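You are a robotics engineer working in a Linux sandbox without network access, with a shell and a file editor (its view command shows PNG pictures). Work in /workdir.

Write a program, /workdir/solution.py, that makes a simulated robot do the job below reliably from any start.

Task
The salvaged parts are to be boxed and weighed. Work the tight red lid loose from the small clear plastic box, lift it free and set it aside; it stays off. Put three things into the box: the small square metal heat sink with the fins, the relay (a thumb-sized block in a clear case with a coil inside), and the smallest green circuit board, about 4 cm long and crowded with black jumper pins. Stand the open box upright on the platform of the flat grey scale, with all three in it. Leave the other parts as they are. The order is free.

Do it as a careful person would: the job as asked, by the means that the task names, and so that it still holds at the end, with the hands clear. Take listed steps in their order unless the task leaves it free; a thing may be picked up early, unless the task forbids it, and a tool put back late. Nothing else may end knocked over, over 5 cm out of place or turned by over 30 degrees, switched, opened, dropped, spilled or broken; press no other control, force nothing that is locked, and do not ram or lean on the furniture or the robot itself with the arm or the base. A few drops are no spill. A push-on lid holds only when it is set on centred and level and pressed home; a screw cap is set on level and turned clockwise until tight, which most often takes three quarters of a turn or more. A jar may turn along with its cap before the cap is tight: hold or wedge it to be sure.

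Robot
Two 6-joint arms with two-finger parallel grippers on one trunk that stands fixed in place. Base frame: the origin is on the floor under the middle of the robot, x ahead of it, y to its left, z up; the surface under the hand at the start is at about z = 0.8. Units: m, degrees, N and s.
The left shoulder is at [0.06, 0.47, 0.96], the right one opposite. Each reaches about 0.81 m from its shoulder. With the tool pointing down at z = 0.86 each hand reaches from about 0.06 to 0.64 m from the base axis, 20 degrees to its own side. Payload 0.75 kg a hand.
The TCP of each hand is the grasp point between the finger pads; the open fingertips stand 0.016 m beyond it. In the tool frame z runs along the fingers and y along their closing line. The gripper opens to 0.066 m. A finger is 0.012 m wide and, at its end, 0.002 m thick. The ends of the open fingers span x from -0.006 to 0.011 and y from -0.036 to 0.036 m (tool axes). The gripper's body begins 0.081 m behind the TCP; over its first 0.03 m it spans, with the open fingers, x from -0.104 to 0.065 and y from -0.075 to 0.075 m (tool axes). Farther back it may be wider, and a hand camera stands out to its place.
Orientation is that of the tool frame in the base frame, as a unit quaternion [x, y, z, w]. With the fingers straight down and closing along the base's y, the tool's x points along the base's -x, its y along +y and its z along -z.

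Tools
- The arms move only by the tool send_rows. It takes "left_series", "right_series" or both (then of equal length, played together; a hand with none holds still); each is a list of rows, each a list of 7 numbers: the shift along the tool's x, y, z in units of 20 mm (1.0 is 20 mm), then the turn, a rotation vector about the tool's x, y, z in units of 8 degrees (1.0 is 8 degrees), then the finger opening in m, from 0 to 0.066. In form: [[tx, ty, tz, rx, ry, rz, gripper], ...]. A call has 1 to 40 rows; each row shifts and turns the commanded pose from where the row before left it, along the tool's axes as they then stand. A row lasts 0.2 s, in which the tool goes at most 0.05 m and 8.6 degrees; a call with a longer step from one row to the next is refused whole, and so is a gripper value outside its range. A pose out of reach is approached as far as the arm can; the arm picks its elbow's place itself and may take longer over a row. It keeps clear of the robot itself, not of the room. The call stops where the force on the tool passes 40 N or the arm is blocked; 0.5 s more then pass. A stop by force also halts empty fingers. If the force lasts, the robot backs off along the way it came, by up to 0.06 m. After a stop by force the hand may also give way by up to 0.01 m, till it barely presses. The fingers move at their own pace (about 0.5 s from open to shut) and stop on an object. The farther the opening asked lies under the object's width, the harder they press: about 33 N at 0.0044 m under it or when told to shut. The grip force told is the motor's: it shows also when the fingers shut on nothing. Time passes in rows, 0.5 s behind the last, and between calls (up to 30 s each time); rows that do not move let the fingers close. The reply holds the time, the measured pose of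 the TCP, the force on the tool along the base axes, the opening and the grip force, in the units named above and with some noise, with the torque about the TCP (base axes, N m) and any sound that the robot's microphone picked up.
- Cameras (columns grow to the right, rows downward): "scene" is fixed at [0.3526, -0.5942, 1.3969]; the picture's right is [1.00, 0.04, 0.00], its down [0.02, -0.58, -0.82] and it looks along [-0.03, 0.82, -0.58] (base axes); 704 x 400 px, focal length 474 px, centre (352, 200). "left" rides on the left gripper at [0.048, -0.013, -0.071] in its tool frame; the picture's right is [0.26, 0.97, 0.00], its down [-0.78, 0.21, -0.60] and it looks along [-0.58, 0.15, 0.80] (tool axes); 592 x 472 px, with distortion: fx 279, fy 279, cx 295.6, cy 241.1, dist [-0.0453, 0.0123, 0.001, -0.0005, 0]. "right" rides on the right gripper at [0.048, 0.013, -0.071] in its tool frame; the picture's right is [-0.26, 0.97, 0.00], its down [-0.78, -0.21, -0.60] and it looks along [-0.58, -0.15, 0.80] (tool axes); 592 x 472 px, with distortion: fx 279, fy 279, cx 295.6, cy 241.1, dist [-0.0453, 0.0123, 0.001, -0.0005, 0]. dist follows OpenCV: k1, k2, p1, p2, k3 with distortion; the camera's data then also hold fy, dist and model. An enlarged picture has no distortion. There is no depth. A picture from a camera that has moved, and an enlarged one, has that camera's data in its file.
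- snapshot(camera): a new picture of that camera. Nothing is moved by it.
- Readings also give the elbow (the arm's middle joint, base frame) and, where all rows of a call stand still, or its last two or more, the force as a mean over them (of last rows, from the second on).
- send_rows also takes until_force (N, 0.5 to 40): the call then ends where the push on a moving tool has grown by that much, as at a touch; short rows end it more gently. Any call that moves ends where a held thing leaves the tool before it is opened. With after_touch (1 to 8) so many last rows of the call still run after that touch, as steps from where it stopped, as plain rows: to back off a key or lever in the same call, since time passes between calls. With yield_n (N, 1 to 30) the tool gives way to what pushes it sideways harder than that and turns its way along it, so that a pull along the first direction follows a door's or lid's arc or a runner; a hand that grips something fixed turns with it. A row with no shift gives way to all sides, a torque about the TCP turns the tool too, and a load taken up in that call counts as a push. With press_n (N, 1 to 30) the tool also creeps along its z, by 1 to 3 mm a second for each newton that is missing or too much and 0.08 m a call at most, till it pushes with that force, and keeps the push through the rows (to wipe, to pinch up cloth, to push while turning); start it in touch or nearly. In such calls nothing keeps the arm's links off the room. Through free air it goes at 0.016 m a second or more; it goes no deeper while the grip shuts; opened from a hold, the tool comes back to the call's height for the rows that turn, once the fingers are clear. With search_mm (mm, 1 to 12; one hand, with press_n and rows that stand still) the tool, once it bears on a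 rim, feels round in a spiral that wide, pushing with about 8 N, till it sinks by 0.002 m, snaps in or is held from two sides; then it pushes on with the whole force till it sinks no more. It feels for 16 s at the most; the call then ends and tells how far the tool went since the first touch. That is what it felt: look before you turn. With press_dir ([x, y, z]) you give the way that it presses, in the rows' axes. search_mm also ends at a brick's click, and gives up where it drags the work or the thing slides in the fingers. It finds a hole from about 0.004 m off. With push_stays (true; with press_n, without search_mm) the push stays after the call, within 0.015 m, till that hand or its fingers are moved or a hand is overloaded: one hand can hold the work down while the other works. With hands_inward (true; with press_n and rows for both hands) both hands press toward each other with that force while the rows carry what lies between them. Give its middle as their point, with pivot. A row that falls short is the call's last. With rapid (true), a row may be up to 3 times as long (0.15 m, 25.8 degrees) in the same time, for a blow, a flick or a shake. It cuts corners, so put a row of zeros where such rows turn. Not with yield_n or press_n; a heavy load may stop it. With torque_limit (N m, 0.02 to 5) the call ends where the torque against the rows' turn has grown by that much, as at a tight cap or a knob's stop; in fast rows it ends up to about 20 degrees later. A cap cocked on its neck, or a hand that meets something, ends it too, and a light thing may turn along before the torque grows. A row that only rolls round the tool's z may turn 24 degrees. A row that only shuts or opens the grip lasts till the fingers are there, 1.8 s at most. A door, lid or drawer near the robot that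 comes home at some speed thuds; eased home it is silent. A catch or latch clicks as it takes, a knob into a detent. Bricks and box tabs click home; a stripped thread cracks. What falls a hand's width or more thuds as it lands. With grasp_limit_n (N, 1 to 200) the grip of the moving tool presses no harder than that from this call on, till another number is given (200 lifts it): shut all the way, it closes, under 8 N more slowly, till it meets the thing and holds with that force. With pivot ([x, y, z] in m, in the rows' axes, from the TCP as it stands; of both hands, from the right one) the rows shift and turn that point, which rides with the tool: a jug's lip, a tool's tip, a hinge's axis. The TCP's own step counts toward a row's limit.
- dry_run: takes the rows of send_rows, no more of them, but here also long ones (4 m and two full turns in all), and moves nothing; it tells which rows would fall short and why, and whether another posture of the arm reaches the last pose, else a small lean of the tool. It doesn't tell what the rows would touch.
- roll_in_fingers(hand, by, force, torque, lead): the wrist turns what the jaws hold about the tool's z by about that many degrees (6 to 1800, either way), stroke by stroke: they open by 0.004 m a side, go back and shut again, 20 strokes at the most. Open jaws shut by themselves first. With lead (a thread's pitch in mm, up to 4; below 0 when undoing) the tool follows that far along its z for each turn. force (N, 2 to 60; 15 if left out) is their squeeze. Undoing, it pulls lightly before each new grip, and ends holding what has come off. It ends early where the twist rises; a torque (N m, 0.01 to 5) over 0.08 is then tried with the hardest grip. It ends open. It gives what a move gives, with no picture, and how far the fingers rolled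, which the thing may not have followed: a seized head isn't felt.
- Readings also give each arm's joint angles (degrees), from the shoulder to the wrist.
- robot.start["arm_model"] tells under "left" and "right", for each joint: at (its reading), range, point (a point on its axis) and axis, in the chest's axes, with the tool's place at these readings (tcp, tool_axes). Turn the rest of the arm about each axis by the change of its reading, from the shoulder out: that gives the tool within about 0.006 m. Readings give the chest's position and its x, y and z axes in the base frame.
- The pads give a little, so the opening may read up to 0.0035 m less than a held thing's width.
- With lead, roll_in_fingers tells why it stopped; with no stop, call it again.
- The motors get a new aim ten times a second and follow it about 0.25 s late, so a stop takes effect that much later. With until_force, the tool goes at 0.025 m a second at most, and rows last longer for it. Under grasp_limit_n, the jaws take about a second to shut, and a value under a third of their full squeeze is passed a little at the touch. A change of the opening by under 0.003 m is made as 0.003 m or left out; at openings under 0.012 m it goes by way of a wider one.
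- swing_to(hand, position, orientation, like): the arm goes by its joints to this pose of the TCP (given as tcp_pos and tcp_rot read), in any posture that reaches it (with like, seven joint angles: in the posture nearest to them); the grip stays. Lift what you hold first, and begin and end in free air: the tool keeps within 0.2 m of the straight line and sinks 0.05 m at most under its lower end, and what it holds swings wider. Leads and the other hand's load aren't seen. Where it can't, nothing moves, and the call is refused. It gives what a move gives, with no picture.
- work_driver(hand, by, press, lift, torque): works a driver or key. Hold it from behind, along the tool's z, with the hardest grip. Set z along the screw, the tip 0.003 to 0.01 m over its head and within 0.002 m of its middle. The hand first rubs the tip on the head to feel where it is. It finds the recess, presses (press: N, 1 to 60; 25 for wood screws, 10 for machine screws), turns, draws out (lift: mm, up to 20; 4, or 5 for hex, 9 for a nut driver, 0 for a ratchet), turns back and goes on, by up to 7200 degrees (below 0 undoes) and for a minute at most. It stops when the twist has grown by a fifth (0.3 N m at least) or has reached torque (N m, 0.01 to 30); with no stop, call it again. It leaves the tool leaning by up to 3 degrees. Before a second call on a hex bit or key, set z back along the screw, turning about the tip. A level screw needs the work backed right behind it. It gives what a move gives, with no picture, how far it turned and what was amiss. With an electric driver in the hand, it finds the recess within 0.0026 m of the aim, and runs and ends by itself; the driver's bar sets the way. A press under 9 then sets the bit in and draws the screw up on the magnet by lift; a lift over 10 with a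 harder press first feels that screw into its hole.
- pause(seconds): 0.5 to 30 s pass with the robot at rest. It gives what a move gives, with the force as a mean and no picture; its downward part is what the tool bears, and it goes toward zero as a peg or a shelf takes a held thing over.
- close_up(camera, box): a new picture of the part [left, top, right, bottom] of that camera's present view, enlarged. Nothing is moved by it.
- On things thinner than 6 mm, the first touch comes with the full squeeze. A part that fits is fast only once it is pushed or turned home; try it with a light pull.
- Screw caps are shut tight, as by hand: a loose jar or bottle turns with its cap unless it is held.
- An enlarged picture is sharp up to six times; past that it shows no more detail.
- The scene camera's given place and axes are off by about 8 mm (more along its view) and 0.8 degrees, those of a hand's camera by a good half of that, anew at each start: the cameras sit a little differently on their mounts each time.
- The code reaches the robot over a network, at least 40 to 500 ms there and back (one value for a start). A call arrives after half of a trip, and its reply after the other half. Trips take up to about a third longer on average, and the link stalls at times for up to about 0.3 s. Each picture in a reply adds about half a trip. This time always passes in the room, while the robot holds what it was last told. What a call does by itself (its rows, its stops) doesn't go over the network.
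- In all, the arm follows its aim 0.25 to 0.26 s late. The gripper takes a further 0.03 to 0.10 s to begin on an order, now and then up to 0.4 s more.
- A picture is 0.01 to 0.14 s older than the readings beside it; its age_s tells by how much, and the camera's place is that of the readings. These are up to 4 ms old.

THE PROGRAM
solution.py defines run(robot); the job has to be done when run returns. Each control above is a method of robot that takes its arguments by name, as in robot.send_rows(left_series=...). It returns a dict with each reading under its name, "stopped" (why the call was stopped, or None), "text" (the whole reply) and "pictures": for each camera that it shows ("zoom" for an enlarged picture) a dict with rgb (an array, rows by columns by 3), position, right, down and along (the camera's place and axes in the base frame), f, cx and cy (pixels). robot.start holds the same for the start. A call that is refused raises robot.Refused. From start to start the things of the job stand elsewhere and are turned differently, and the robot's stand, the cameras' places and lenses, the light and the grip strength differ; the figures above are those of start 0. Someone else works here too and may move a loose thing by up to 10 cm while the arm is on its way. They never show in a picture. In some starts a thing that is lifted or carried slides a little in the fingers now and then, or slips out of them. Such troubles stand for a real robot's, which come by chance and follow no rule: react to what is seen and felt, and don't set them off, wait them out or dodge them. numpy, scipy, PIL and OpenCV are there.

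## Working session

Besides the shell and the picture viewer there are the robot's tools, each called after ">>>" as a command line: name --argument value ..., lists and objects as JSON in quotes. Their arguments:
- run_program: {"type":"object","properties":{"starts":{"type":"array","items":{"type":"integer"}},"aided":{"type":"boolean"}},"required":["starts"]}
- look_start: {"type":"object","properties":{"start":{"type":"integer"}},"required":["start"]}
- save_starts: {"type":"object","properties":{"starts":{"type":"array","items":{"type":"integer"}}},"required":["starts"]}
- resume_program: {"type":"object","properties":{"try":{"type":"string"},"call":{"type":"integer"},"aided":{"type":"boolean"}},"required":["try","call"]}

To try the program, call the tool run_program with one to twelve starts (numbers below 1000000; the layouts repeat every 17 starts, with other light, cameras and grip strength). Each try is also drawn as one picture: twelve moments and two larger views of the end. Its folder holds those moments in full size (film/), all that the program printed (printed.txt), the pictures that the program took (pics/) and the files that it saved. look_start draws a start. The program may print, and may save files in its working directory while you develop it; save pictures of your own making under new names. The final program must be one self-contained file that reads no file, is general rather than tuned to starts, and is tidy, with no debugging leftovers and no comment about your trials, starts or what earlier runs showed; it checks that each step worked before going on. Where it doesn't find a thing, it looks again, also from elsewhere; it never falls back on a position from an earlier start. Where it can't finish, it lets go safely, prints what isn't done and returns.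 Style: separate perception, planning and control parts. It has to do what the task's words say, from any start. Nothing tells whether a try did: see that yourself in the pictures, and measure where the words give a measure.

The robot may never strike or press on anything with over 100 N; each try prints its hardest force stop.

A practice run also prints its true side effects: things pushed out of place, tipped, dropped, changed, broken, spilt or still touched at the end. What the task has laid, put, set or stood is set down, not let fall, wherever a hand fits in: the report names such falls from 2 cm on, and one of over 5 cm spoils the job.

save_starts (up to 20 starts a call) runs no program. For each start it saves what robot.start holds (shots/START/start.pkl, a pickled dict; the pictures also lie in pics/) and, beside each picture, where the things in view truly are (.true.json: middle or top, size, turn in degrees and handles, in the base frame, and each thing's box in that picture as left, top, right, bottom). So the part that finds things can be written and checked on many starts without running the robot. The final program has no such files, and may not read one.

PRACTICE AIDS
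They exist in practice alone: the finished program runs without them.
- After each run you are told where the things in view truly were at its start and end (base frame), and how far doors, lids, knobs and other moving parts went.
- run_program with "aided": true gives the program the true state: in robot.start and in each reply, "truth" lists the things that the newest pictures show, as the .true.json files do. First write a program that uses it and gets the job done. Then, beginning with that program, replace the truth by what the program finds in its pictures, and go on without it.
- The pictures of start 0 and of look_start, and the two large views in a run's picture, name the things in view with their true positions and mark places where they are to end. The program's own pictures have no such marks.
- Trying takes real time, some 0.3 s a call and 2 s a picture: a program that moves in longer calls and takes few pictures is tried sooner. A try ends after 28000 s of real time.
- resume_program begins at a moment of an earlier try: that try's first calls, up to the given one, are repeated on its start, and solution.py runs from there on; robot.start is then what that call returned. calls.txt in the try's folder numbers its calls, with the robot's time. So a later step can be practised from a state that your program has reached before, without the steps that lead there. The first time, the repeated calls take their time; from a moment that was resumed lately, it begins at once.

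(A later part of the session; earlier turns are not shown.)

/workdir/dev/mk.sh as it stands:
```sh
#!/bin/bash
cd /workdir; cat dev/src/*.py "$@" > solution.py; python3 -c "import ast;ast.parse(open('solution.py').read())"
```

>>> run_program --starts '[5109,5110,5111,5112,5113,5114,5115,5116,5117,5118,5119,5120]'

```text
start 5109: the program ran to its end; ended at 359 s after 153 calls; force stops 0; side effects: none; picture: runs/048_start5109/film.png
truly, at the start (base frame, m): parts box middle [0.42, 0.13, 0.826], turned -90.0 degrees; heat sink middle [0.343, 0.358, 0.807], turned -147.0 degrees; jumper board middle [0.552, 0.216, 0.811], turned 103.0 degrees; clear relay middle [0.598, 0.142, 0.812], turned -83.0 degrees; parts scale pan top [0.398, -0.1, 0.818], turned -90.0 degrees; lid middle [0.42, 0.13, 0.851], turned -90.0 degrees; parts scale middle [0.38, -0.1, 0.809], turned -90.0 degrees; parts scale tare button middle [0.294, -0.155, 0.819], slid to -0.0 (shut 0.0, open 0.002); 20-pin memory chip marked 006 middle [0.554, 0.1, 0.805], turned -102.0 degrees; tin signal modulator middle [0.578, 0.007, 0.813], turned -98.0 degrees; 20-pin memory chip marked 005 middle [0.564, 0.099, 0.805], turned -112.0 degrees; red wire middle [0.581, -0.017, 0.803]; orange wire middle [0.589, -0.016, 0.805]; edge connector adapter middle [0.55, 0.151, 0.804], turned -95.0 degrees; blue wire middle [0.59, -0.031, 0.804]; 16-pin memory chip middle [0.578, 0.096, 0.805], turned -98.0 degrees
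truly, at the end (base frame, m): parts box middle [0.394, -0.102, 0.844], turned -99.0 degrees; heat sink middle [0.396, -0.103, 0.849], turned -102.0 degrees; jumper board middle [0.392, -0.083, 0.832], turned 170.0 degrees; clear relay middle [0.393, -0.13, 0.832], turned -89.0 degrees; parts scale pan top [0.398, -0.1, 0.818], turned -90.0 degrees; lid middle [0.378, 0.487, 0.818], turned -123.0 degrees; aa battery middle [0.56, -0.433, 0.807], turned 0.0 degrees; aa battery middle [0.56, -0.405, 0.807], turned 0.0 degrees; aa battery middle [0.56, -0.377, 0.807], turned 0.0 degrees; cell contact slider middle [0.55, -0.259, 0.839], slid to 0.0 (shut 0.0, open 0.007); cell tester load key middle [0.568, -0.309, 0.828], slid to -0.0 (shut 0.0, open 0.002); parts scale tare button middle [0.294, -0.155, 0.819], slid to -0.0 (shut 0.0, open 0.002); cell tester middle [0.58, -0.285, 0.821], turned -90.0 degrees; board with two cracked joints middle [0.58, -0.535, 0.805], turned -86.0 degrees; solder reel middle [0.545, -0.635, 0.812], turned -82.0 degrees; parts scale middle [0.38, -0.1, 0.809], turned -90.0 degrees
truly, parts that move: parts scale tare button slides from 0 (shut) to 2 (open) mm: -0 at the start, -0 to -0 on the way, -0 at the end; cell contact slider slides from 0 (shut) to 7 (open) mm: 0 at the start, 0 to 0 on the way, 0 at the end; cell tester load key slides from 0 (shut) to 2 (open) mm: -0 at the start, -0 to -0 on the way, -0 at the end; chip tester power switch slides from 0 (shut) to 12 (open) mm: 0 at the start, 0 to 0 on the way, 0 at the end; test socket lid turns from 0 (shut) to 105 (open) degrees: -0 at the start, -0 to -0 on the way, -0 at the end; chip tester test key slides from 0 (shut) to 2 (open) mm: -0 at the start, -0 to -0 on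 the way, -0 at the end
Done.

start 5110: the program ran to its end; ended at 378 s after 172 calls; force stops 1, the hardest at 40 N; side effects: none; picture: runs/048_start5110/film.png
truly, at the start (base frame, m): parts box middle [0.42, 0.08, 0.826], turned -90.0 degrees; heat sink middle [0.405, 0.228, 0.807], turned 146.0 degrees; jumper board middle [0.557, 0.192, 0.811], turned 10.0 degrees; clear relay middle [0.598, 0.092, 0.812], turned -83.0 degrees; parts scale pan top [0.398, -0.15, 0.818], turned -90.0 degrees; parts scale middle [0.38, -0.15, 0.809], turned -90.0 degrees; lid middle [0.42, 0.08, 0.851], turned -90.0 degrees; parts scale tare button middle [0.294, -0.205, 0.819], slid to -0.0 (shut 0.0, open 0.002); tin signal modulator middle [0.578, -0.043, 0.813], turned -98.0 degrees; red wire middle [0.581, -0.067, 0.803]; 20-pin memory chip marked 006 middle [0.554, 0.05, 0.805], turned -102.0 degrees; orange wire middle [0.589, -0.066, 0.805]; blue wire middle [0.59, -0.081, 0.804]; 20-pin memory chip marked 005 middle [0.564, 0.049, 0.805], turned -112.0 degrees; black wire middle [0.601, -0.072, 0.807]; black wire middle [0.602, -0.084, 0.808]
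truly, at the end (base frame, m): parts box middle [0.397, -0.152, 0.844], turned -97.0 degrees; heat sink middle [0.399, -0.154, 0.849], turned 176.0 degrees; jumper board middle [0.398, -0.136, 0.832], turned 0.0 degrees; clear relay middle [0.394, -0.179, 0.832], turned -96.0 degrees; parts scale pan top [0.398, -0.15, 0.818], turned -90.0 degrees; lid middle [0.295, 0.215, 0.818], turned -93.0 degrees; parts scale tare button middle [0.294, -0.205, 0.819], slid to -0.0 (shut 0.0, open 0.002); cell contact slider middle [0.55, -0.309, 0.839], slid to 0.0 (shut 0.0, open 0.007); cell tester load key middle [0.568, -0.359, 0.828], slid to -0.0 (shut 0.0, open 0.002); aa battery middle [0.56, -0.427, 0.807], turned 0.0 degrees; aa battery middle [0.56, -0.455, 0.807], turned 0.0 degrees; aa battery middle [0.56, -0.483, 0.807], turned 0.0 degrees; cell tester middle [0.58, -0.335, 0.821], turned -90.0 degrees; parts scale middle [0.38, -0.15, 0.809], turned -90.0 degrees; chip tester middle [0.595, 0.52, 0.828], turned -90.0 degrees; board with two cracked joints middle [0.58, -0.585, 0.805], turned -86.0 degrees
truly, parts that move: parts scale tare button slides from 0 (shut) to 2 (open) mm: -0 at the start, -0 to -0 on the way, -0 at the end; cell contact slider slides from 0 (shut) to 7 (open) mm: 0 at the start, 0 to 0 on the way, 0 at the end; cell tester load key slides from 0 (shut) to 2 (open) mm: -0 at the start, -0 to -0 on the way, -0 at the end; chip tester power switch slides from 0 (shut) to 12 (open) mm: 0 at the start, 0 to 0 on the way, 0 at the end; test socket lid turns from 0 (shut) to 105 (open) degrees: -0 at the start, -0 to -0 on the way, -0 at the end
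Setback: the right arm is blocked.
Done.

start 5111: the program ran to its end; ended at 308 s after 155 calls; force stops 1, the hardest at 40 N; side effects: none; picture: runs/048_start5111/film.png
truly, at the start (base frame, m): parts box middle [0.47, 0.13, 0.826], turned -90.0 degrees; heat sink middle [0.444, 0.362, 0.807], turned 55.0 degrees; jumper board middle [0.599, 0.253, 0.811], turned 120.0 degrees; clear relay middle [0.648, 0.142, 0.812], turned -83.0 degrees; parts scale pan top [0.448, -0.1, 0.818], turned -90.0 degrees; parts scale tare button middle [0.344, -0.155, 0.819], slid to -0.0 (shut 0.0, open 0.002); parts scale middle [0.43, -0.1, 0.809], turned -90.0 degrees; lid middle [0.47, 0.13, 0.851], turned -90.0 degrees; edge connector adapter middle [0.6, 0.151, 0.804], turned -95.0 degrees; 20-pin memory chip marked 006 middle [0.604, 0.1, 0.805], turned -102.0 degrees; tin signal modulator middle [0.628, 0.007, 0.813], turned -98.0 degrees; red wire middle [0.631, -0.017, 0.803]; 20-pin memory chip marked 005 middle [0.614, 0.099, 0.805], turned -112.0 degrees; orange wire middle [0.639, -0.016, 0.805]; blue wire middle [0.64, -0.031, 0.804]; 16-pin memory chip middle [0.628, 0.096, 0.805], turned -98.0 degrees
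truly, at the end (base frame, m): parts box middle [0.444, -0.101, 0.844], turned -92.0 degrees; heat sink middle [0.446, -0.103, 0.849], turned 87.0 degrees; jumper board middle [0.442, -0.082, 0.832], turned 178.0 degrees; clear relay middle [0.442, -0.126, 0.832], turned -91.0 degrees; parts scale pan top [0.448, -0.1, 0.818], turned -90.0 degrees; lid middle [0.34, 0.3, 0.818], turned -93.0 degrees; parts scale tare button middle [0.344, -0.155, 0.819], slid to -0.0 (shut 0.0, open 0.002); aa battery middle [0.61, -0.433, 0.807], turned 0.0 degrees; aa battery middle [0.61, -0.405, 0.807], turned 0.0 degrees; aa battery middle [0.61, -0.377, 0.807], turned 0.0 degrees; cell contact slider middle [0.6, -0.259, 0.839], slid to 0.0 (shut 0.0, open 0.007); cell tester load key middle [0.618, -0.309, 0.828], slid to -0.0 (shut 0.0, open 0.002); cell tester middle [0.63, -0.285, 0.821], turned -90.0 degrees; board with two cracked joints middle [0.63, -0.535, 0.805], turned -86.0 degrees; parts scale middle [0.43, -0.1, 0.809], turned -90.0 degrees; solder reel middle [0.595, -0.635, 0.812], turned -82.0 degrees
truly, parts that move: parts scale tare button slides from 0 (shut) to 2 (open) mm: -0 at the start, -0 to -0 on the way, -0 at the end; cell contact slider slides from 0 (shut) to 7 (open) mm: 0 at the start, 0 to 0 on the way, 0 at the end; cell tester load key slides from 0 (shut) to 2 (open) mm: -0 at the start, -0 to -0 on the way, -0 at the end; chip tester power switch slides from 0 (shut) to 12 (open) mm: 0 at the start, 0 to 0 on the way, 0 at the end; chip tester test key slides from 0 (shut) to 2 (open) mm: -0 at the start, -0 to -0 on the way, -0 at the end; test socket lid turns from 0 (shut) to 105 (open) degrees: -0 at the start, -0 to -0 on the way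, -0 at the end
Done.

start 5112: the program ran to its end; ended at 308 s after 149 calls; force stops 0; side effects: none; picture: runs/048_start5112/film.png
truly, at the start (base frame, m): parts box middle [0.47, 0.13, 0.826], turned -90.0 degrees; heat sink middle [0.401, 0.382, 0.807], turned 166.0 degrees; jumper board middle [0.617, 0.232, 0.811], turned -104.0 degrees; clear relay middle [0.648, 0.142, 0.812], turned -83.0 degrees; parts scale pan top [0.448, -0.1, 0.818], turned -90.0 degrees; parts scale tare button middle [0.344, -0.155, 0.819], slid to -0.0 (shut 0.0, open 0.002); parts scale middle [0.43, -0.1, 0.809], turned -90.0 degrees; lid middle [0.47, 0.13, 0.851], turned -90.0 degrees; chip tester power switch middle [0.617, 0.544, 0.845], slid to 0.0 (shut 0.0, open 0.012); edge connector adapter middle [0.6, 0.152, 0.804], turned -95.0 degrees; 20-pin memory chip marked 006 middle [0.604, 0.101, 0.805], turned -102.0 degrees; printer port bracket middle [0.677, 0.228, 0.813], turned -82.0 degrees; tin signal modulator middle [0.628, 0.007, 0.813], turned -98.0 degrees; red wire middle [0.631, -0.017, 0.803]; 20-pin memory chip marked 005 middle [0.614, 0.1, 0.805], turned -112.0 degrees; orange wire middle [0.639, -0.016, 0.805]
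truly, at the end (base frame, m): parts box middle [0.445, -0.098, 0.844], turned -94.0 degrees; heat sink middle [0.449, -0.097, 0.849], turned 176.0 degrees; jumper board middle [0.444, -0.081, 0.832], turned -87.0 degrees; clear relay middle [0.445, -0.126, 0.832], turned -92.0 degrees; parts scale pan top [0.448, -0.1, 0.818], turned -90.0 degrees; lid middle [0.42, 0.519, 0.818], turned -123.0 degrees; parts scale tare button middle [0.344, -0.155, 0.819], slid to -0.0 (shut 0.0, open 0.002); aa battery middle [0.61, -0.405, 0.807], turned 0.0 degrees; aa battery middle [0.61, -0.433, 0.807], turned 0.0 degrees; aa battery middle [0.61, -0.377, 0.807], turned 0.0 degrees; cell contact slider middle [0.6, -0.259, 0.839], slid to 0.0 (shut 0.0, open 0.007); cell tester load key middle [0.618, -0.309, 0.828], slid to -0.0 (shut 0.0, open 0.002); cell tester middle [0.63, -0.285, 0.821], turned -90.0 degrees; board with two cracked joints middle [0.63, -0.535, 0.805], turned -86.0 degrees; parts scale middle [0.43, -0.1, 0.809], turned -90.0 degrees; solder reel middle [0.595, -0.635, 0.812], turned -82.0 degrees
truly, parts that move: parts scale tare button slides from 0 (shut) to 2 (open) mm: -0 at the start, -0 to -0 on the way, -0 at the end; chip tester power switch slides from 0 (shut) to 12 (open) mm: 0 at the start, 0 to 0 on the way, 0 at the end; cell contact slider slides from 0 (shut) to 7 (open) mm: 0 at the start, 0 to 0 on the way, 0 at the end; cell tester load key slides from 0 (shut) to 2 (open) mm: -0 at the start, -0 to -0 on the way, -0 at the end; chip tester test key slides from 0 (shut) to 2 (open) mm: -0 at the start, -0 to -0 on the way, -0 at the end; test socket lid turns from 0 (shut) to 105 (open) degrees: -0 at the start, -0 to -0 on the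 way, -0 at the end
Done.

start 5113: the program ran to its end; ended at 338 s after 158 calls; force stops 2, the hardest at 40 N; side effects: none; picture: runs/048_start5113/film.png
truly, at the start (base frame, m): parts box middle [0.42, 0.08, 0.826], turned -90.0 degrees; heat sink middle [0.421, 0.323, 0.807], turned 51.0 degrees; jumper board middle [0.56, 0.223, 0.811], turned 60.0 degrees; clear relay middle [0.598, 0.092, 0.812], turned -83.0 degrees; parts scale pan top [0.398, -0.15, 0.818], turned -90.0 degrees; lid middle [0.42, 0.08, 0.851], turned -90.0 degrees; parts scale middle [0.38, -0.15, 0.809], turned -90.0 degrees; parts scale tare button middle [0.294, -0.205, 0.819], slid to -0.0 (shut 0.0, open 0.002); 20-pin memory chip marked 006 middle [0.554, 0.051, 0.805], turned -102.0 degrees; tin signal modulator middle [0.578, -0.043, 0.813], turned -98.0 degrees; 20-pin memory chip marked 005 middle [0.564, 0.05, 0.805], turned -112.0 degrees; red wire middle [0.581, -0.067, 0.803]; edge connector adapter middle [0.55, 0.102, 0.804], turned -95.0 degrees; 16-pin memory chip middle [0.578, 0.046, 0.805], turned -98.0 degrees; orange wire middle [0.589, -0.066, 0.805]; blue wire middle [0.59, -0.081, 0.804]
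truly, at the end (base frame, m): parts box middle [0.397, -0.152, 0.844], turned -90.0 degrees; heat sink middle [0.396, -0.152, 0.849], turned 90.0 degrees; jumper board middle [0.396, -0.134, 0.832], turned -2.0 degrees; clear relay middle [0.396, -0.178, 0.832], turned -87.0 degrees; parts scale pan top [0.398, -0.15, 0.818], turned -90.0 degrees; lid middle [0.297, 0.214, 0.818], turned -107.0 degrees; parts scale tare button middle [0.294, -0.205, 0.819], slid to -0.0 (shut 0.0, open 0.002); cell contact slider middle [0.55, -0.309, 0.839], slid to 0.0 (shut 0.0, open 0.007); cell tester load key middle [0.568, -0.359, 0.828], slid to -0.0 (shut 0.0, open 0.002); aa battery middle [0.56, -0.427, 0.807], turned 0.0 degrees; aa battery middle [0.56, -0.455, 0.807], turned 0.0 degrees; aa battery middle [0.56, -0.483, 0.807], turned 0.0 degrees; cell tester middle [0.58, -0.335, 0.821], turned -90.0 degrees; parts scale middle [0.38, -0.15, 0.809], turned -90.0 degrees; chip tester middle [0.595, 0.52, 0.828], turned -90.0 degrees; board with two cracked joints middle [0.58, -0.585, 0.805], turned -86.0 degrees
truly, parts that move: parts scale tare button slides from 0 (shut) to 2 (open) mm: -0 at the start, -0 to -0 on the way, -0 at the end; cell contact slider slides from 0 (shut) to 7 (open) mm: 0 at the start, 0 to 0 on the way, 0 at the end; cell tester load key slides from 0 (shut) to 2 (open) mm: -0 at the start, -0 to -0 on the way, -0 at the end; chip tester power switch slides from 0 (shut) to 12 (open) mm: 0 at the start, 0 to 0 on the way, 0 at the end; test socket lid turns from 0 (shut) to 105 (open) degrees: -0 at the start, -0 to -0 on the way, -0 at the end
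Done.

start 5114: the program ran to its end; ended at 335 s after 154 calls; force stops 0; side effects: none; picture: runs/048_start5114/film.png
truly, at the start (base frame, m): parts box middle [0.42, -0.02, 0.826], turned -90.0 degrees; heat sink middle [0.382, 0.253, 0.807], turned -175.0 degrees; jumper board middle [0.537, 0.071, 0.811], turned -87.0 degrees; clear relay middle [0.598, -0.008, 0.812], turned -83.0 degrees; parts scale pan top [0.398, -0.25, 0.818], turned -90.0 degrees; lid middle [0.42, -0.02, 0.851], turned -90.0 degrees; parts scale middle [0.38, -0.25, 0.809], turned -90.0 degrees; parts scale tare button middle [0.294, -0.305, 0.819], slid to -0.0 (shut 0.0, open 0.002); edge connector adapter middle [0.55, 0.002, 0.804], turned -95.0 degrees; 20-pin memory chip marked 006 middle [0.554, -0.049, 0.805], turned -102.0 degrees; 20-pin memory chip marked 005 middle [0.564, -0.05, 0.805], turned -112.0 degrees; printer port bracket middle [0.627, 0.078, 0.813], turned -82.0 degrees; tin signal modulator middle [0.578, -0.143, 0.813], turned -98.0 degrees; 16-pin memory chip middle [0.578, -0.054, 0.805], turned -98.0 degrees; red wire middle [0.581, -0.167, 0.803]; orange wire middle [0.589, -0.166, 0.805]
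truly, at the end (base frame, m): parts box middle [0.397, -0.252, 0.844], turned -92.0 degrees; heat sink middle [0.396, -0.249, 0.849], turned 178.0 degrees; jumper board middle [0.399, -0.233, 0.832], turned 2.0 degrees; clear relay middle [0.402, -0.276, 0.832], turned -93.0 degrees; parts scale pan top [0.398, -0.25, 0.818], turned -90.0 degrees; parts scale tare button middle [0.294, -0.305, 0.819], slid to -0.0 (shut 0.0, open 0.002); parts scale middle [0.38, -0.25, 0.809], turned -90.0 degrees; cell contact slider middle [0.55, -0.409, 0.839], slid to 0.0 (shut 0.0, open 0.007); cell tester load key middle [0.568, -0.459, 0.828], slid to -0.0 (shut 0.0, open 0.002); cell tester middle [0.58, -0.435, 0.821], turned -90.0 degrees; test socket lid middle [0.613, 0.456, 0.853], turned to -0.0 degrees (shut 0.0, open 105.0); aa battery middle [0.56, -0.527, 0.807], turned 0.0 degrees; chip tester middle [0.595, 0.42, 0.828], turned -90.0 degrees; aa battery middle [0.56, -0.555, 0.807], turned 0.0 degrees; aa battery middle [0.56, -0.583, 0.807], turned 0.0 degrees; lid middle [0.315, 0.116, 0.818], turned -151.0 degrees
truly, parts that move: parts scale tare button slides from 0 (shut) to 2 (open) mm: -0 at the start, -0 to -0 on the way, -0 at the end; test socket lid turns from 0 (shut) to 105 (open) degrees: -0 at the start, -0 to -0 on the way, -0 at the end; cell contact slider slides from 0 (shut) to 7 (open) mm: 0 at the start, 0 to 0 on the way, 0 at the end; cell tester load key slides from 0 (shut) to 2 (open) mm: -0 at the start, -0 to -0 on the way, -0 at the end; chip tester power switch slides from 0 (shut) to 12 (open) mm: 0 at the start, 0 to 0 on the way, 0 at the end; chip tester test key slides from 0 (shut) to 2 (open) mm: -0 at the start, -0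 to -0 on the way, -0 at the end
Done.

start 5115: the program ran to its end; ended at 348 s after 154 calls; force stops 0; side effects: none; picture: runs/048_start5115/film.png
truly, at the start (base frame, m): parts box middle [0.47, 0.08, 0.826], turned -90.0 degrees; heat sink middle [0.457, 0.337, 0.807], turned -13.0 degrees; jumper board middle [0.616, 0.184, 0.811], turned 103.0 degrees; clear relay middle [0.648, 0.092, 0.812], turned -83.0 degrees; parts scale pan top [0.448, -0.15, 0.818], turned -90.0 degrees; parts scale tare button middle [0.344, -0.205, 0.819], slid to -0.0 (shut 0.0, open 0.002); lid middle [0.47, 0.08, 0.851], turned -90.0 degrees; parts scale middle [0.43, -0.15, 0.809], turned -90.0 degrees; 20-pin memory chip marked 006 middle [0.604, 0.051, 0.805], turned -102.0 degrees; tin signal modulator middle [0.628, -0.043, 0.813], turned -98.0 degrees; 20-pin memory chip marked 005 middle [0.614, 0.05, 0.805], turned -112.0 degrees; red wire middle [0.631, -0.067, 0.803]; edge connector adapter middle [0.6, 0.102, 0.804], turned -95.0 degrees; orange wire middle [0.639, -0.066, 0.805]; 16-pin memory chip middle [0.628, 0.046, 0.805], turned -98.0 degrees; blue wire middle [0.64, -0.081, 0.804]
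truly, at the end (base frame, m): parts box middle [0.446, -0.151, 0.844], turned -86.0 degrees; heat sink middle [0.449, -0.15, 0.849], turned 5.0 degrees; jumper board middle [0.443, -0.134, 0.832], turned -174.0 degrees; clear relay middle [0.447, -0.175, 0.832], turned -91.0 degrees; parts scale pan top [0.448, -0.15, 0.818], turned -90.0 degrees; lid middle [0.385, 0.241, 0.818], turned -77.0 degrees; parts scale tare button middle [0.344, -0.205, 0.819], slid to -0.0 (shut 0.0, open 0.002); cell contact slider middle [0.6, -0.309, 0.839], slid to 0.0 (shut 0.0, open 0.007); cell tester load key middle [0.618, -0.359, 0.828], slid to -0.0 (shut 0.0, open 0.002); aa battery middle [0.61, -0.427, 0.807], turned 0.0 degrees; aa battery middle [0.61, -0.455, 0.807], turned 0.0 degrees; aa battery middle [0.61, -0.483, 0.807], turned 0.0 degrees; parts scale middle [0.43, -0.15, 0.809], turned -90.0 degrees; cell tester middle [0.63, -0.335, 0.821], turned -90.0 degrees; chip tester middle [0.645, 0.52, 0.828], turned -90.0 degrees; board with two cracked joints middle [0.63, -0.585, 0.805], turned -86.0 degrees
truly, parts that move: parts scale tare button slides from 0 (shut) to 2 (open) mm: -0 at the start, -0 to -0 on the way, -0 at the end; cell contact slider slides from 0 (shut) to 7 (open) mm: 0 at the start, 0 to 0 on the way, 0 at the end; cell tester load key slides from 0 (shut) to 2 (open) mm: -0 at the start, -0 to -0 on the way, -0 at the end; chip tester power switch slides from 0 (shut) to 12 (open) mm: 0 at the start, 0 to 0 on the way, 0 at the end; chip tester test key slides from 0 (shut) to 2 (open) mm: -0 at the start, -0 to -0 on the way, -0 at the end; test socket lid turns from 0 (shut) to 105 (open) degrees: -0 at the start, -0 to -0 on the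 way, -0 at the end
Done.

start 5116: the program ran to its end; ended at 338 s after 154 calls; force stops 0; side effects: none; picture: runs/048_start5116/film.png
truly, at the start (base frame, m): parts box middle [0.42, 0.08, 0.826], turned -90.0 degrees; heat sink middle [0.406, 0.277, 0.807], turned -99.0 degrees; jumper board middle [0.555, 0.197, 0.811], turned 22.0 degrees; clear relay middle [0.598, 0.092, 0.812], turned -83.0 degrees; parts scale pan top [0.398, -0.15, 0.818], turned -90.0 degrees; lid middle [0.42, 0.08, 0.851], turned -90.0 degrees; parts scale middle [0.38, -0.15, 0.809], turned -90.0 degrees; parts scale tare button middle [0.294, -0.205, 0.819], slid to -0.0 (shut 0.0, open 0.002); 20-pin memory chip marked 006 middle [0.554, 0.051, 0.805], turned -102.0 degrees; tin signal modulator middle [0.578, -0.043, 0.813], turned -98.0 degrees; 20-pin memory chip marked 005 middle [0.564, 0.05, 0.805], turned -112.0 degrees; red wire middle [0.581, -0.067, 0.803]; edge connector adapter middle [0.55, 0.102, 0.804], turned -95.0 degrees; 16-pin memory chip middle [0.578, 0.046, 0.805], turned -98.0 degrees; orange wire middle [0.589, -0.066, 0.805]; blue wire middle [0.59, -0.081, 0.804]
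truly, at the end (base frame, m): parts box middle [0.397, -0.15, 0.844], turned -92.0 degrees; heat sink middle [0.401, -0.148, 0.849], turned -92.0 degrees; jumper board middle [0.392, -0.13, 0.832], turned 0.0 degrees; clear relay middle [0.395, -0.175, 0.832], turned -92.0 degrees; parts scale pan top [0.398, -0.15, 0.818], turned -90.0 degrees; lid middle [0.295, 0.226, 0.818], turned -90.0 degrees; parts scale tare button middle [0.294, -0.205, 0.819], slid to -0.0 (shut 0.0, open 0.002); cell contact slider middle [0.55, -0.309, 0.839], slid to 0.0 (shut 0.0, open 0.007); cell tester load key middle [0.568, -0.359, 0.828], slid to -0.0 (shut 0.0, open 0.002); aa battery middle [0.56, -0.427, 0.807], turned 0.0 degrees; aa battery middle [0.56, -0.455, 0.807], turned 0.0 degrees; aa battery middle [0.56, -0.483, 0.807], turned 0.0 degrees; cell tester middle [0.58, -0.335, 0.821], turned -90.0 degrees; parts scale middle [0.38, -0.15, 0.809], turned -90.0 degrees; chip tester middle [0.595, 0.52, 0.828], turned -90.0 degrees; board with two cracked joints middle [0.58, -0.585, 0.805], turned -86.0 degrees
truly, parts that move: parts scale tare button slides from 0 (shut) to 2 (open) mm: -0 at the start, -0 to -0 on the way, -0 at the end; cell contact slider slides from 0 (shut) to 7 (open) mm: 0 at the start, 0 to 0 on the way, 0 at the end; cell tester load key slides from 0 (shut) to 2 (open) mm: -0 at the start, -0 to -0 on the way, -0 at the end; chip tester power switch slides from 0 (shut) to 12 (open) mm: 0 at the start, 0 to 0 on the way, 0 at the end; chip tester test key slides from 0 (shut) to 2 (open) mm: -0 at the start, -0 to -0 on the way, -0 at the end; test socket lid turns from 0 (shut) to 105 (open) degrees: -0 at the start, -0 to -0 on the way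, -0 at the end
Done.

start 5117: the program ran to its end; ended at 307 s after 148 calls; force stops 0; side effects: none; picture: runs/048_start5117/film.png
truly, at the start (base frame, m): parts box middle [0.42, 0.13, 0.826], turned -90.0 degrees; heat sink middle [0.467, 0.363, 0.807], turned 131.0 degrees; jumper board middle [0.552, 0.258, 0.811], turned 176.0 degrees; clear relay middle [0.598, 0.142, 0.812], turned -83.0 degrees; parts scale pan top [0.398, -0.1, 0.818], turned -90.0 degrees; parts scale tare button middle [0.294, -0.155, 0.819], slid to -0.0 (shut 0.0, open 0.002); parts scale middle [0.38, -0.1, 0.809], turned -90.0 degrees; lid middle [0.42, 0.13, 0.851], turned -90.0 degrees; edge connector adapter middle [0.55, 0.151, 0.804], turned -95.0 degrees; printer port bracket middle [0.627, 0.228, 0.813], turned -82.0 degrees; chip tester power switch middle [0.567, 0.544, 0.845], slid to 0.0 (shut 0.0, open 0.012); ribbon cable middle [0.669, 0.214, 0.818], its own corners [[0.634, 0.249, 0.807], [0.64, 0.216, 0.806], [0.742, 0.162, 0.804], [0.754, 0.194, 0.805]], 73% lying open; 20-pin memory chip marked 006 middle [0.554, 0.1, 0.805], turned -102.0 degrees; 20-pin memory chip marked 005 middle [0.564, 0.099, 0.805], turned -112.0 degrees; 16-pin memory chip middle [0.578, 0.096, 0.805], turned -98.0 degrees; tin signal modulator middle [0.578, 0.007, 0.813], turned -98.0 degrees
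truly, at the end (base frame, m): parts box middle [0.396, -0.1, 0.844], turned -90.0 degrees; heat sink middle [0.397, -0.102, 0.849], turned 178.0 degrees; jumper board middle [0.392, -0.084, 0.832], turned -178.0 degrees; clear relay middle [0.4, -0.129, 0.832], turned -74.0 degrees; parts scale pan top [0.398, -0.1, 0.818], turned -90.0 degrees; lid middle [0.305, 0.243, 0.818], turned -121.0 degrees; chip tester power switch middle [0.567, 0.544, 0.845], slid to 0.0 (shut 0.0, open 0.012); aa battery middle [0.56, -0.433, 0.807], turned 0.0 degrees; aa battery middle [0.56, -0.405, 0.807], turned 0.0 degrees; aa battery middle [0.56, -0.377, 0.807], turned 0.0 degrees; cell tester load key middle [0.568, -0.309, 0.828], slid to -0.0 (shut 0.0, open 0.002); cell contact slider middle [0.55, -0.259, 0.839], slid to 0.0 (shut 0.0, open 0.007); parts scale tare button middle [0.294, -0.155, 0.819], slid to -0.0 (shut 0.0, open 0.002); chip tester test key middle [0.568, 0.612, 0.84], slid to -0.0 (shut 0.0, open 0.002); cell tester middle [0.58, -0.285, 0.821], turned -90.0 degrees; board with two cracked joints middle [0.58, -0.535, 0.805], turned -86.0 degrees
truly, parts that move: parts scale tare button slides from 0 (shut) to 2 (open) mm: -0 at the start, -0 to -0 on the way, -0 at the end; chip tester power switch slides from 0 (shut) to 12 (open) mm: 0 at the start, 0 to 0 on the way, 0 at the end; chip tester test key slides from 0 (shut) to 2 (open) mm: -0 at the start, -0 to -0 on the way, -0 at the end; test socket lid turns from 0 (shut) to 105 (open) degrees: -0 at the start, -0 to -0 on the way, -0 at the end; cell contact slider slides from 0 (shut) to 7 (open) mm: 0 at the start, 0 to 0 on the way, 0 at the end; cell tester load key slides from 0 (shut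) to 2 (open) mm: -0 at the start, -0 to -0 on the way, -0 at the end
Done.

start 5118: the program ran to its end; ended at 314 s after 159 calls; force stops 0; side effects: none; picture: runs/048_start5118/film.png
truly, at the start (base frame, m): parts box middle [0.42, 0.03, 0.826], turned -90.0 degrees; heat sink middle [0.489, 0.22, 0.807], turned 37.0 degrees; jumper board middle [0.573, 0.151, 0.811], turned -113.0 degrees; clear relay middle [0.598, 0.042, 0.812], turned -83.0 degrees; parts scale pan top [0.398, -0.2, 0.818], turned -90.0 degrees; lid middle [0.42, 0.03, 0.851], turned -90.0 degrees; parts scale middle [0.38, -0.2, 0.809], turned -90.0 degrees; parts scale tare button middle [0.294, -0.255, 0.819], slid to -0.0 (shut 0.0, open 0.002); 20-pin memory chip marked 006 middle [0.554, 0.0, 0.805], turned -102.0 degrees; tin signal modulator middle [0.578, -0.093, 0.813], turned -98.0 degrees; 20-pin memory chip marked 005 middle [0.564, -0.001, 0.805], turned -112.0 degrees; red wire middle [0.581, -0.117, 0.803]; 16-pin memory chip middle [0.578, -0.004, 0.805], turned -98.0 degrees; orange wire middle [0.589, -0.116, 0.805]; edge connector adapter middle [0.55, 0.051, 0.804], turned -95.0 degrees; blue wire middle [0.59, -0.131, 0.804]
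truly, at the end (base frame, m): parts box middle [0.396, -0.201, 0.844], turned -97.0 degrees; heat sink middle [0.398, -0.198, 0.849], turned 84.0 degrees; jumper board middle [0.4, -0.183, 0.832], turned -92.0 degrees; clear relay middle [0.395, -0.229, 0.832], turned -98.0 degrees; parts scale pan top [0.398, -0.2, 0.818], turned -90.0 degrees; parts scale tare button middle [0.294, -0.255, 0.819], slid to -0.0 (shut 0.0, open 0.002); cell contact slider middle [0.55, -0.359, 0.839], slid to 0.0 (shut 0.0, open 0.007); cell tester load key middle [0.568, -0.409, 0.828], slid to -0.0 (shut 0.0, open 0.002); parts scale middle [0.38, -0.2, 0.809], turned -90.0 degrees; aa battery middle [0.56, -0.477, 0.807], turned 0.0 degrees; aa battery middle [0.56, -0.505, 0.807], turned 0.0 degrees; cell tester middle [0.58, -0.385, 0.821], turned -90.0 degrees; aa battery middle [0.56, -0.533, 0.807], turned 0.0 degrees; lid middle [0.311, 0.135, 0.818], turned -122.0 degrees; board with two cracked joints middle [0.58, -0.635, 0.805], turned -86.0 degrees
truly, parts that move: parts scale tare button slides from 0 (shut) to 2 (open) mm: -0 at the start, -0 to -0 on the way, -0 at the end; cell contact slider slides from 0 (shut) to 7 (open) mm: 0 at the start, 0 to 0 on the way, 0 at the end; cell tester load key slides from 0 (shut) to 2 (open) mm: -0 at the start, -0 to -0 on the way, -0 at the end; chip tester power switch slides from 0 (shut) to 12 (open) mm: 0 at the start, 0 to 0 on the way, 0 at the end; chip tester test key slides from 0 (shut) to 2 (open) mm: -0 at the start, -0 to -0 on the way, -0 at the end; test socket lid turns from 0 (shut) to 105 (open) degrees: -0 at the start, -0 to -0 on the way, -0 at the end
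Done.

start 5119: the program ran to its end; ended at 345 s after 151 calls; force stops 0; side effects: none; picture: runs/048_start5119/film.png
truly, at the start (base frame, m): parts box middle [0.42, 0.08, 0.826], turned -90.0 degrees; heat sink middle [0.431, 0.198, 0.807], turned 117.0 degrees; jumper board middle [0.553, 0.2, 0.811], turned -88.0 degrees; clear relay middle [0.598, 0.092, 0.812], turned -83.0 degrees; parts scale pan top [0.398, -0.15, 0.818], turned -90.0 degrees; parts scale tare button middle [0.294, -0.205, 0.819], slid to -0.0 (shut 0.0, open 0.002); parts scale middle [0.38, -0.15, 0.809], turned -90.0 degrees; lid middle [0.42, 0.08, 0.851], turned -90.0 degrees; tin signal modulator middle [0.578, -0.043, 0.813], turned -98.0 degrees; edge connector adapter middle [0.55, 0.101, 0.804], turned -95.0 degrees; red wire middle [0.581, -0.067, 0.803]; 20-pin memory chip marked 006 middle [0.554, 0.05, 0.805], turned -102.0 degrees; orange wire middle [0.589, -0.066, 0.805]; blue wire middle [0.59, -0.081, 0.804]; 20-pin memory chip marked 005 middle [0.564, 0.049, 0.805], turned -112.0 degrees; cell contact slider middle [0.55, -0.309, 0.839], slid to 0.0 (shut 0.0, open 0.007)
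truly, at the end (base frame, m): parts box middle [0.397, -0.151, 0.844], turned -91.0 degrees; heat sink middle [0.4, -0.149, 0.849], turned -176.0 degrees; jumper board middle [0.394, -0.135, 0.832], turned 0.0 degrees; clear relay middle [0.399, -0.179, 0.832], turned -91.0 degrees; parts scale pan top [0.398, -0.15, 0.818], turned -90.0 degrees; lid middle [0.312, 0.209, 0.818], turned -122.0 degrees; parts scale tare button middle [0.294, -0.205, 0.819], slid to -0.0 (shut 0.0, open 0.002); cell contact slider middle [0.55, -0.309, 0.839], slid to 0.0 (shut 0.0, open 0.007); cell tester load key middle [0.568, -0.359, 0.828], slid to -0.0 (shut 0.0, open 0.002); aa battery middle [0.56, -0.427, 0.807], turned 0.0 degrees; aa battery middle [0.56, -0.455, 0.807], turned 0.0 degrees; aa battery middle [0.56, -0.483, 0.807], turned 0.0 degrees; cell tester middle [0.58, -0.335, 0.821], turned -90.0 degrees; parts scale middle [0.38, -0.15, 0.809], turned -90.0 degrees; board with two cracked joints middle [0.58, -0.585, 0.805], turned -86.0 degrees; solder reel middle [0.545, -0.685, 0.812], turned -82.0 degrees
truly, parts that move: parts scale tare button slides from 0 (shut) to 2 (open) mm: -0 at the start, -0 to -0 on the way, -0 at the end; cell contact slider slides from 0 (shut) to 7 (open) mm: 0 at the start, 0 to 0 on the way, 0 at the end; chip tester power switch slides from 0 (shut) to 12 (open) mm: 0 at the start, 0 to 0 on the way, 0 at the end; test socket lid turns from 0 (shut) to 105 (open) degrees: -0 at the start, -0 to -0 on the way, -0 at the end; cell tester load key slides from 0 (shut) to 2 (open) mm: -0 at the start, -0 to -0 on the way, -0 at the end
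Done.

start 5120: the program ran to its end; ended at 312 s after 152 calls; force stops 0; side effects: none; picture: runs/048_start5120/film.png
truly, at the start (base frame, m): parts box middle [0.42, 0.08, 0.826], turned -90.0 degrees; heat sink middle [0.351, 0.24, 0.807], turned 150.0 degrees; jumper board middle [0.546, 0.208, 0.811], turned 58.0 degrees; clear relay middle [0.598, 0.092, 0.812], turned -83.0 degrees; parts scale pan top [0.398, -0.15, 0.818], turned -90.0 degrees; lid middle [0.42, 0.08, 0.851], turned -90.0 degrees; parts scale middle [0.38, -0.15, 0.809], turned -90.0 degrees; parts scale tare button middle [0.294, -0.205, 0.819], slid to -0.0 (shut 0.0, open 0.002); edge connector adapter middle [0.55, 0.101, 0.804], turned -95.0 degrees; 20-pin memory chip marked 006 middle [0.554, 0.05, 0.805], turned -102.0 degrees; printer port bracket middle [0.627, 0.178, 0.813], turned -82.0 degrees; 20-pin memory chip marked 005 middle [0.564, 0.049, 0.805], turned -112.0 degrees; 16-pin memory chip middle [0.578, 0.046, 0.805], turned -98.0 degrees; ribbon cable middle [0.669, 0.164, 0.818], its own corners [[0.634, 0.199, 0.807], [0.64, 0.166, 0.806], [0.742, 0.112, 0.804], [0.754, 0.144, 0.805]], 73% lying open; nylon plug middle [0.618, 0.045, 0.808], turned -66.0 degrees; slot cover middle [0.597, 0.022, 0.805], turned -59.0 degrees
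truly, at the end (base frame, m): parts box middle [0.397, -0.152, 0.844], turned -91.0 degrees; heat sink middle [0.399, -0.129, 0.848], turned 171.0 degrees; jumper board middle [0.406, -0.135, 0.832], turned 1.0 degrees; clear relay middle [0.396, -0.178, 0.832], turned -92.0 degrees; parts scale pan top [0.398, -0.15, 0.818], turned -90.0 degrees; lid middle [0.414, 0.343, 0.818], turned -92.0 degrees; parts scale tare button middle [0.294, -0.205, 0.819], slid to -0.0 (shut 0.0, open 0.002); cell contact slider middle [0.55, -0.309, 0.839], slid to 0.0 (shut 0.0, open 0.007); cell tester load key middle [0.568, -0.359, 0.828], slid to -0.0 (shut 0.0, open 0.002); aa battery middle [0.56, -0.427, 0.807], turned 0.0 degrees; aa battery middle [0.56, -0.455, 0.807], turned 0.0 degrees; aa battery middle [0.56, -0.483, 0.807], turned 0.0 degrees; chip tester test key middle [0.568, 0.562, 0.84], slid to -0.0 (shut 0.0, open 0.002); cell tester middle [0.58, -0.335, 0.821], turned -90.0 degrees; parts scale middle [0.38, -0.15, 0.809], turned -90.0 degrees; chip tester middle [0.595, 0.52, 0.828], turned -90.0 degrees
truly, parts that move: parts scale tare button slides from 0 (shut) to 2 (open) mm: -0 at the start, -0 to -0 on the way, -0 at the end; chip tester test key slides from 0 (shut) to 2 (open) mm: -0 at the start, -0 to -0 on the way, -0 at the end; test socket lid turns from 0 (shut) to 105 (open) degrees: -0 at the start, -0 to -0 on the way, -0 at the end; cell contact slider slides from 0 (shut) to 7 (open) mm: 0 at the start, 0 to 0 on the way, 0 at the end; cell tester load key slides from 0 (shut) to 2 (open) mm: -0 at the start, -0 to -0 on the way, -0 at the end; chip tester power switch slides from 0 (shut) to 12 (open) mm: 0 at the start, 0 to 0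 on the way, 0 at the end
Setback: the heat sink slipped out of the fingers.
Done.
```

```bash
cd /workdir && head -c 600 runs/048_start5110/calls.txt; echo ...; grep -niE "stop|block" runs/048_start51*/calls.txt | cut -c1-330
```

```text
1 4.9 s send_rows
2 5.1 s snapshot
3 10.4 s send_rows
4 10.6 s snapshot
5 15.3 s send_rows
6 19.7 s send_rows
7 19.9 s snapshot
8 27.1 s send_rows
9 27.4 s snapshot
10 30.4 s send_rows
11 30.6 s snapshot
12 33.1 s send_rows
13 33.3 s snapshot
14 37.4 s send_rows
15 37.6 s snapshot
16 41.0 s send_rows
17 41.2 s snapshot
18 44.1 s send_rows
19 44.3 s snapshot
20 47.4 s send_rows
21 47.6 s snapshot
22 50.6 s send_rows
23 50.8 s snapshot
24 56.2 s send_rows
25 62.7 s send_rows
26 63.0 s snapshot
27 66.5 s send_rows
28 66.7 s snapshot
29 71.1 s send_rows
30 71.3 s snapshot
31 74.5 s send_rows
32 74...
```

View /workdir/runs/048_start5110/film.png

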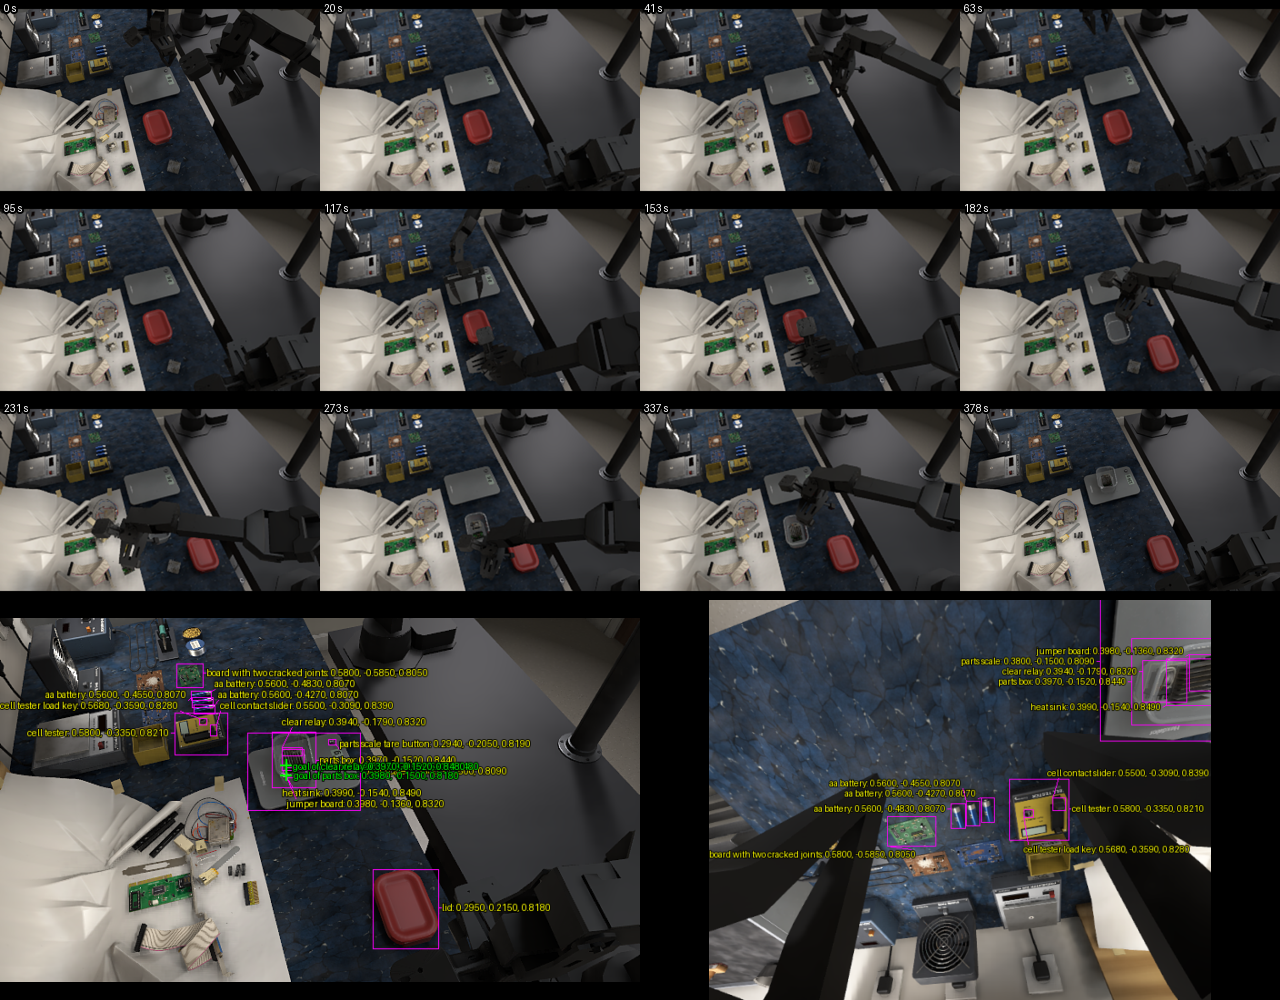

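```bash
cd /workdir && dev/mk.sh dev/spy.py dev/stub.py
```

```text
(no output)
```

>>> run_program --starts '[5110,5113]' --aided true

```text
start 5110: the program ran to its end; ended at 349 s after 164 calls; force stops 0; side effects: none; picture: runs/049_start5110/film.png
truly, at the start (base frame, m): parts box middle [0.42, 0.08, 0.826], turned -90.0 degrees; heat sink middle [0.405, 0.228, 0.807], turned 146.0 degrees; jumper board middle [0.557, 0.192, 0.811], turned 10.0 degrees; clear relay middle [0.598, 0.092, 0.812], turned -83.0 degrees; parts scale pan top [0.398, -0.15, 0.818], turned -90.0 degrees; parts scale middle [0.38, -0.15, 0.809], turned -90.0 degrees; lid middle [0.42, 0.08, 0.851], turned -90.0 degrees; parts scale tare button middle [0.294, -0.205, 0.819], slid to -0.0 (shut 0.0, open 0.002); tin signal modulator middle [0.578, -0.043, 0.813], turned -98.0 degrees; red wire middle [0.581, -0.067, 0.803]; 20-pin memory chip marked 006 middle [0.554, 0.05, 0.805], turned -102.0 degrees; orange wire middle [0.589, -0.066, 0.805]; blue wire middle [0.59, -0.081, 0.804]; 20-pin memory chip marked 005 middle [0.564, 0.049, 0.805], turned -112.0 degrees; black wire middle [0.601, -0.072, 0.807]; black wire middle [0.602, -0.084, 0.808]
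truly, at the end (base frame, m): parts box middle [0.395, -0.152, 0.844], turned -90.0 degrees; heat sink middle [0.395, -0.151, 0.849], turned -178.0 degrees; jumper board middle [0.389, -0.134, 0.832], turned 0.0 degrees; clear relay middle [0.395, -0.178, 0.832], turned -90.0 degrees; parts scale pan top [0.398, -0.15, 0.818], turned -90.0 degrees; lid middle [0.292, 0.226, 0.818], turned -91.0 degrees; parts scale tare button middle [0.294, -0.205, 0.819], slid to -0.0 (shut 0.0, open 0.002); cell contact slider middle [0.55, -0.309, 0.839], slid to 0.0 (shut 0.0, open 0.007); cell tester load key middle [0.568, -0.359, 0.828], slid to -0.0 (shut 0.0, open 0.002); aa battery middle [0.56, -0.427, 0.807], turned 0.0 degrees; aa battery middle [0.56, -0.455, 0.807], turned 0.0 degrees; aa battery middle [0.56, -0.483, 0.807], turned 0.0 degrees; cell tester middle [0.58, -0.335, 0.821], turned -90.0 degrees; parts scale middle [0.38, -0.15, 0.809], turned -90.0 degrees; chip tester middle [0.595, 0.52, 0.828], turned -90.0 degrees; board with two cracked joints middle [0.58, -0.585, 0.805], turned -86.0 degrees
truly, parts that move: parts scale tare button slides from 0 (shut) to 2 (open) mm: -0 at the start, -0 to -0 on the way, -0 at the end; cell contact slider slides from 0 (shut) to 7 (open) mm: 0 at the start, 0 to 0 on the way, 0 at the end; cell tester load key slides from 0 (shut) to 2 (open) mm: -0 at the start, -0 to -0 on the way, -0 at the end; chip tester power switch slides from 0 (shut) to 12 (open) mm: 0 at the start, 0 to 0 on the way, 0 at the end; test socket lid turns from 0 (shut) to 105 (open) degrees: -0 at the start, -0 to -0 on the way, -0 at the end

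start 5113: the program ran to its end; ended at 337 s after 158 calls; force stops 0; side effects: none; picture: runs/049_start5113/film.png
truly, at the start (base frame, m): parts box middle [0.42, 0.08, 0.826], turned -90.0 degrees; heat sink middle [0.421, 0.323, 0.807], turned 51.0 degrees; jumper board middle [0.56, 0.223, 0.811], turned 60.0 degrees; clear relay middle [0.598, 0.092, 0.812], turned -83.0 degrees; parts scale pan top [0.398, -0.15, 0.818], turned -90.0 degrees; lid middle [0.42, 0.08, 0.851], turned -90.0 degrees; parts scale middle [0.38, -0.15, 0.809], turned -90.0 degrees; parts scale tare button middle [0.294, -0.205, 0.819], slid to -0.0 (shut 0.0, open 0.002); 20-pin memory chip marked 006 middle [0.554, 0.051, 0.805], turned -102.0 degrees; tin signal modulator middle [0.578, -0.043, 0.813], turned -98.0 degrees; 20-pin memory chip marked 005 middle [0.564, 0.05, 0.805], turned -112.0 degrees; red wire middle [0.581, -0.067, 0.803]; edge connector adapter middle [0.55, 0.102, 0.804], turned -95.0 degrees; 16-pin memory chip middle [0.578, 0.046, 0.805], turned -98.0 degrees; orange wire middle [0.589, -0.066, 0.805]; blue wire middle [0.59, -0.081, 0.804]
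truly, at the end (base frame, m): parts box middle [0.397, -0.151, 0.844], turned -93.0 degrees; heat sink middle [0.399, -0.149, 0.849], turned 88.0 degrees; jumper board middle [0.397, -0.134, 0.832], turned -3.0 degrees; clear relay middle [0.394, -0.177, 0.832], turned -97.0 degrees; parts scale pan top [0.398, -0.15, 0.818], turned -90.0 degrees; lid middle [0.3, 0.215, 0.818], turned -108.0 degrees; parts scale tare button middle [0.294, -0.205, 0.819], slid to -0.0 (shut 0.0, open 0.002); cell contact slider middle [0.55, -0.309, 0.839], slid to 0.0 (shut 0.0, open 0.007); cell tester load key middle [0.568, -0.359, 0.828], slid to -0.0 (shut 0.0, open 0.002); aa battery middle [0.56, -0.427, 0.807], turned 0.0 degrees; aa battery middle [0.56, -0.455, 0.807], turned 0.0 degrees; aa battery middle [0.56, -0.483, 0.807], turned 0.0 degrees; cell tester middle [0.58, -0.335, 0.821], turned -90.0 degrees; parts scale middle [0.38, -0.15, 0.809], turned -90.0 degrees; chip tester middle [0.595, 0.52, 0.828], turned -90.0 degrees; board with two cracked joints middle [0.58, -0.585, 0.805], turned -86.0 degrees
truly, parts that move: parts scale tare button slides from 0 (shut) to 2 (open) mm: -0 at the start, -0 to -0 on the way, -0 at the end; cell contact slider slides from 0 (shut) to 7 (open) mm: 0 at the start, 0 to 0 on the way, 0 at the end; cell tester load key slides from 0 (shut) to 2 (open) mm: -0 at the start, -0 to -0 on the way, -0 at the end; chip tester power switch slides from 0 (shut) to 12 (open) mm: 0 at the start, 0 to 0 on the way, 0 at the end; test socket lid turns from 0 (shut) to 105 (open) degrees: -0 at the start, -0 to -0 on the way, -0 at the end
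```

```bash
cd /workdir && python3 dev/sum.py 'runs/049*'; for r in runs/049*; do echo == $r; grep -nE -B4 -A4 "stopped|blocked" $r/log.txt | cut -c1-250 | head -60; done
```

```text
049_start5110 heat E0.96  v35 heat sink DOUBT 0.00 best 1.30 d[-52.3  26.4] | 116 heat sink seems to have been moved.
049_start5113 boxE1.08  
== runs/049_start5110
== runs/049_start5113
```

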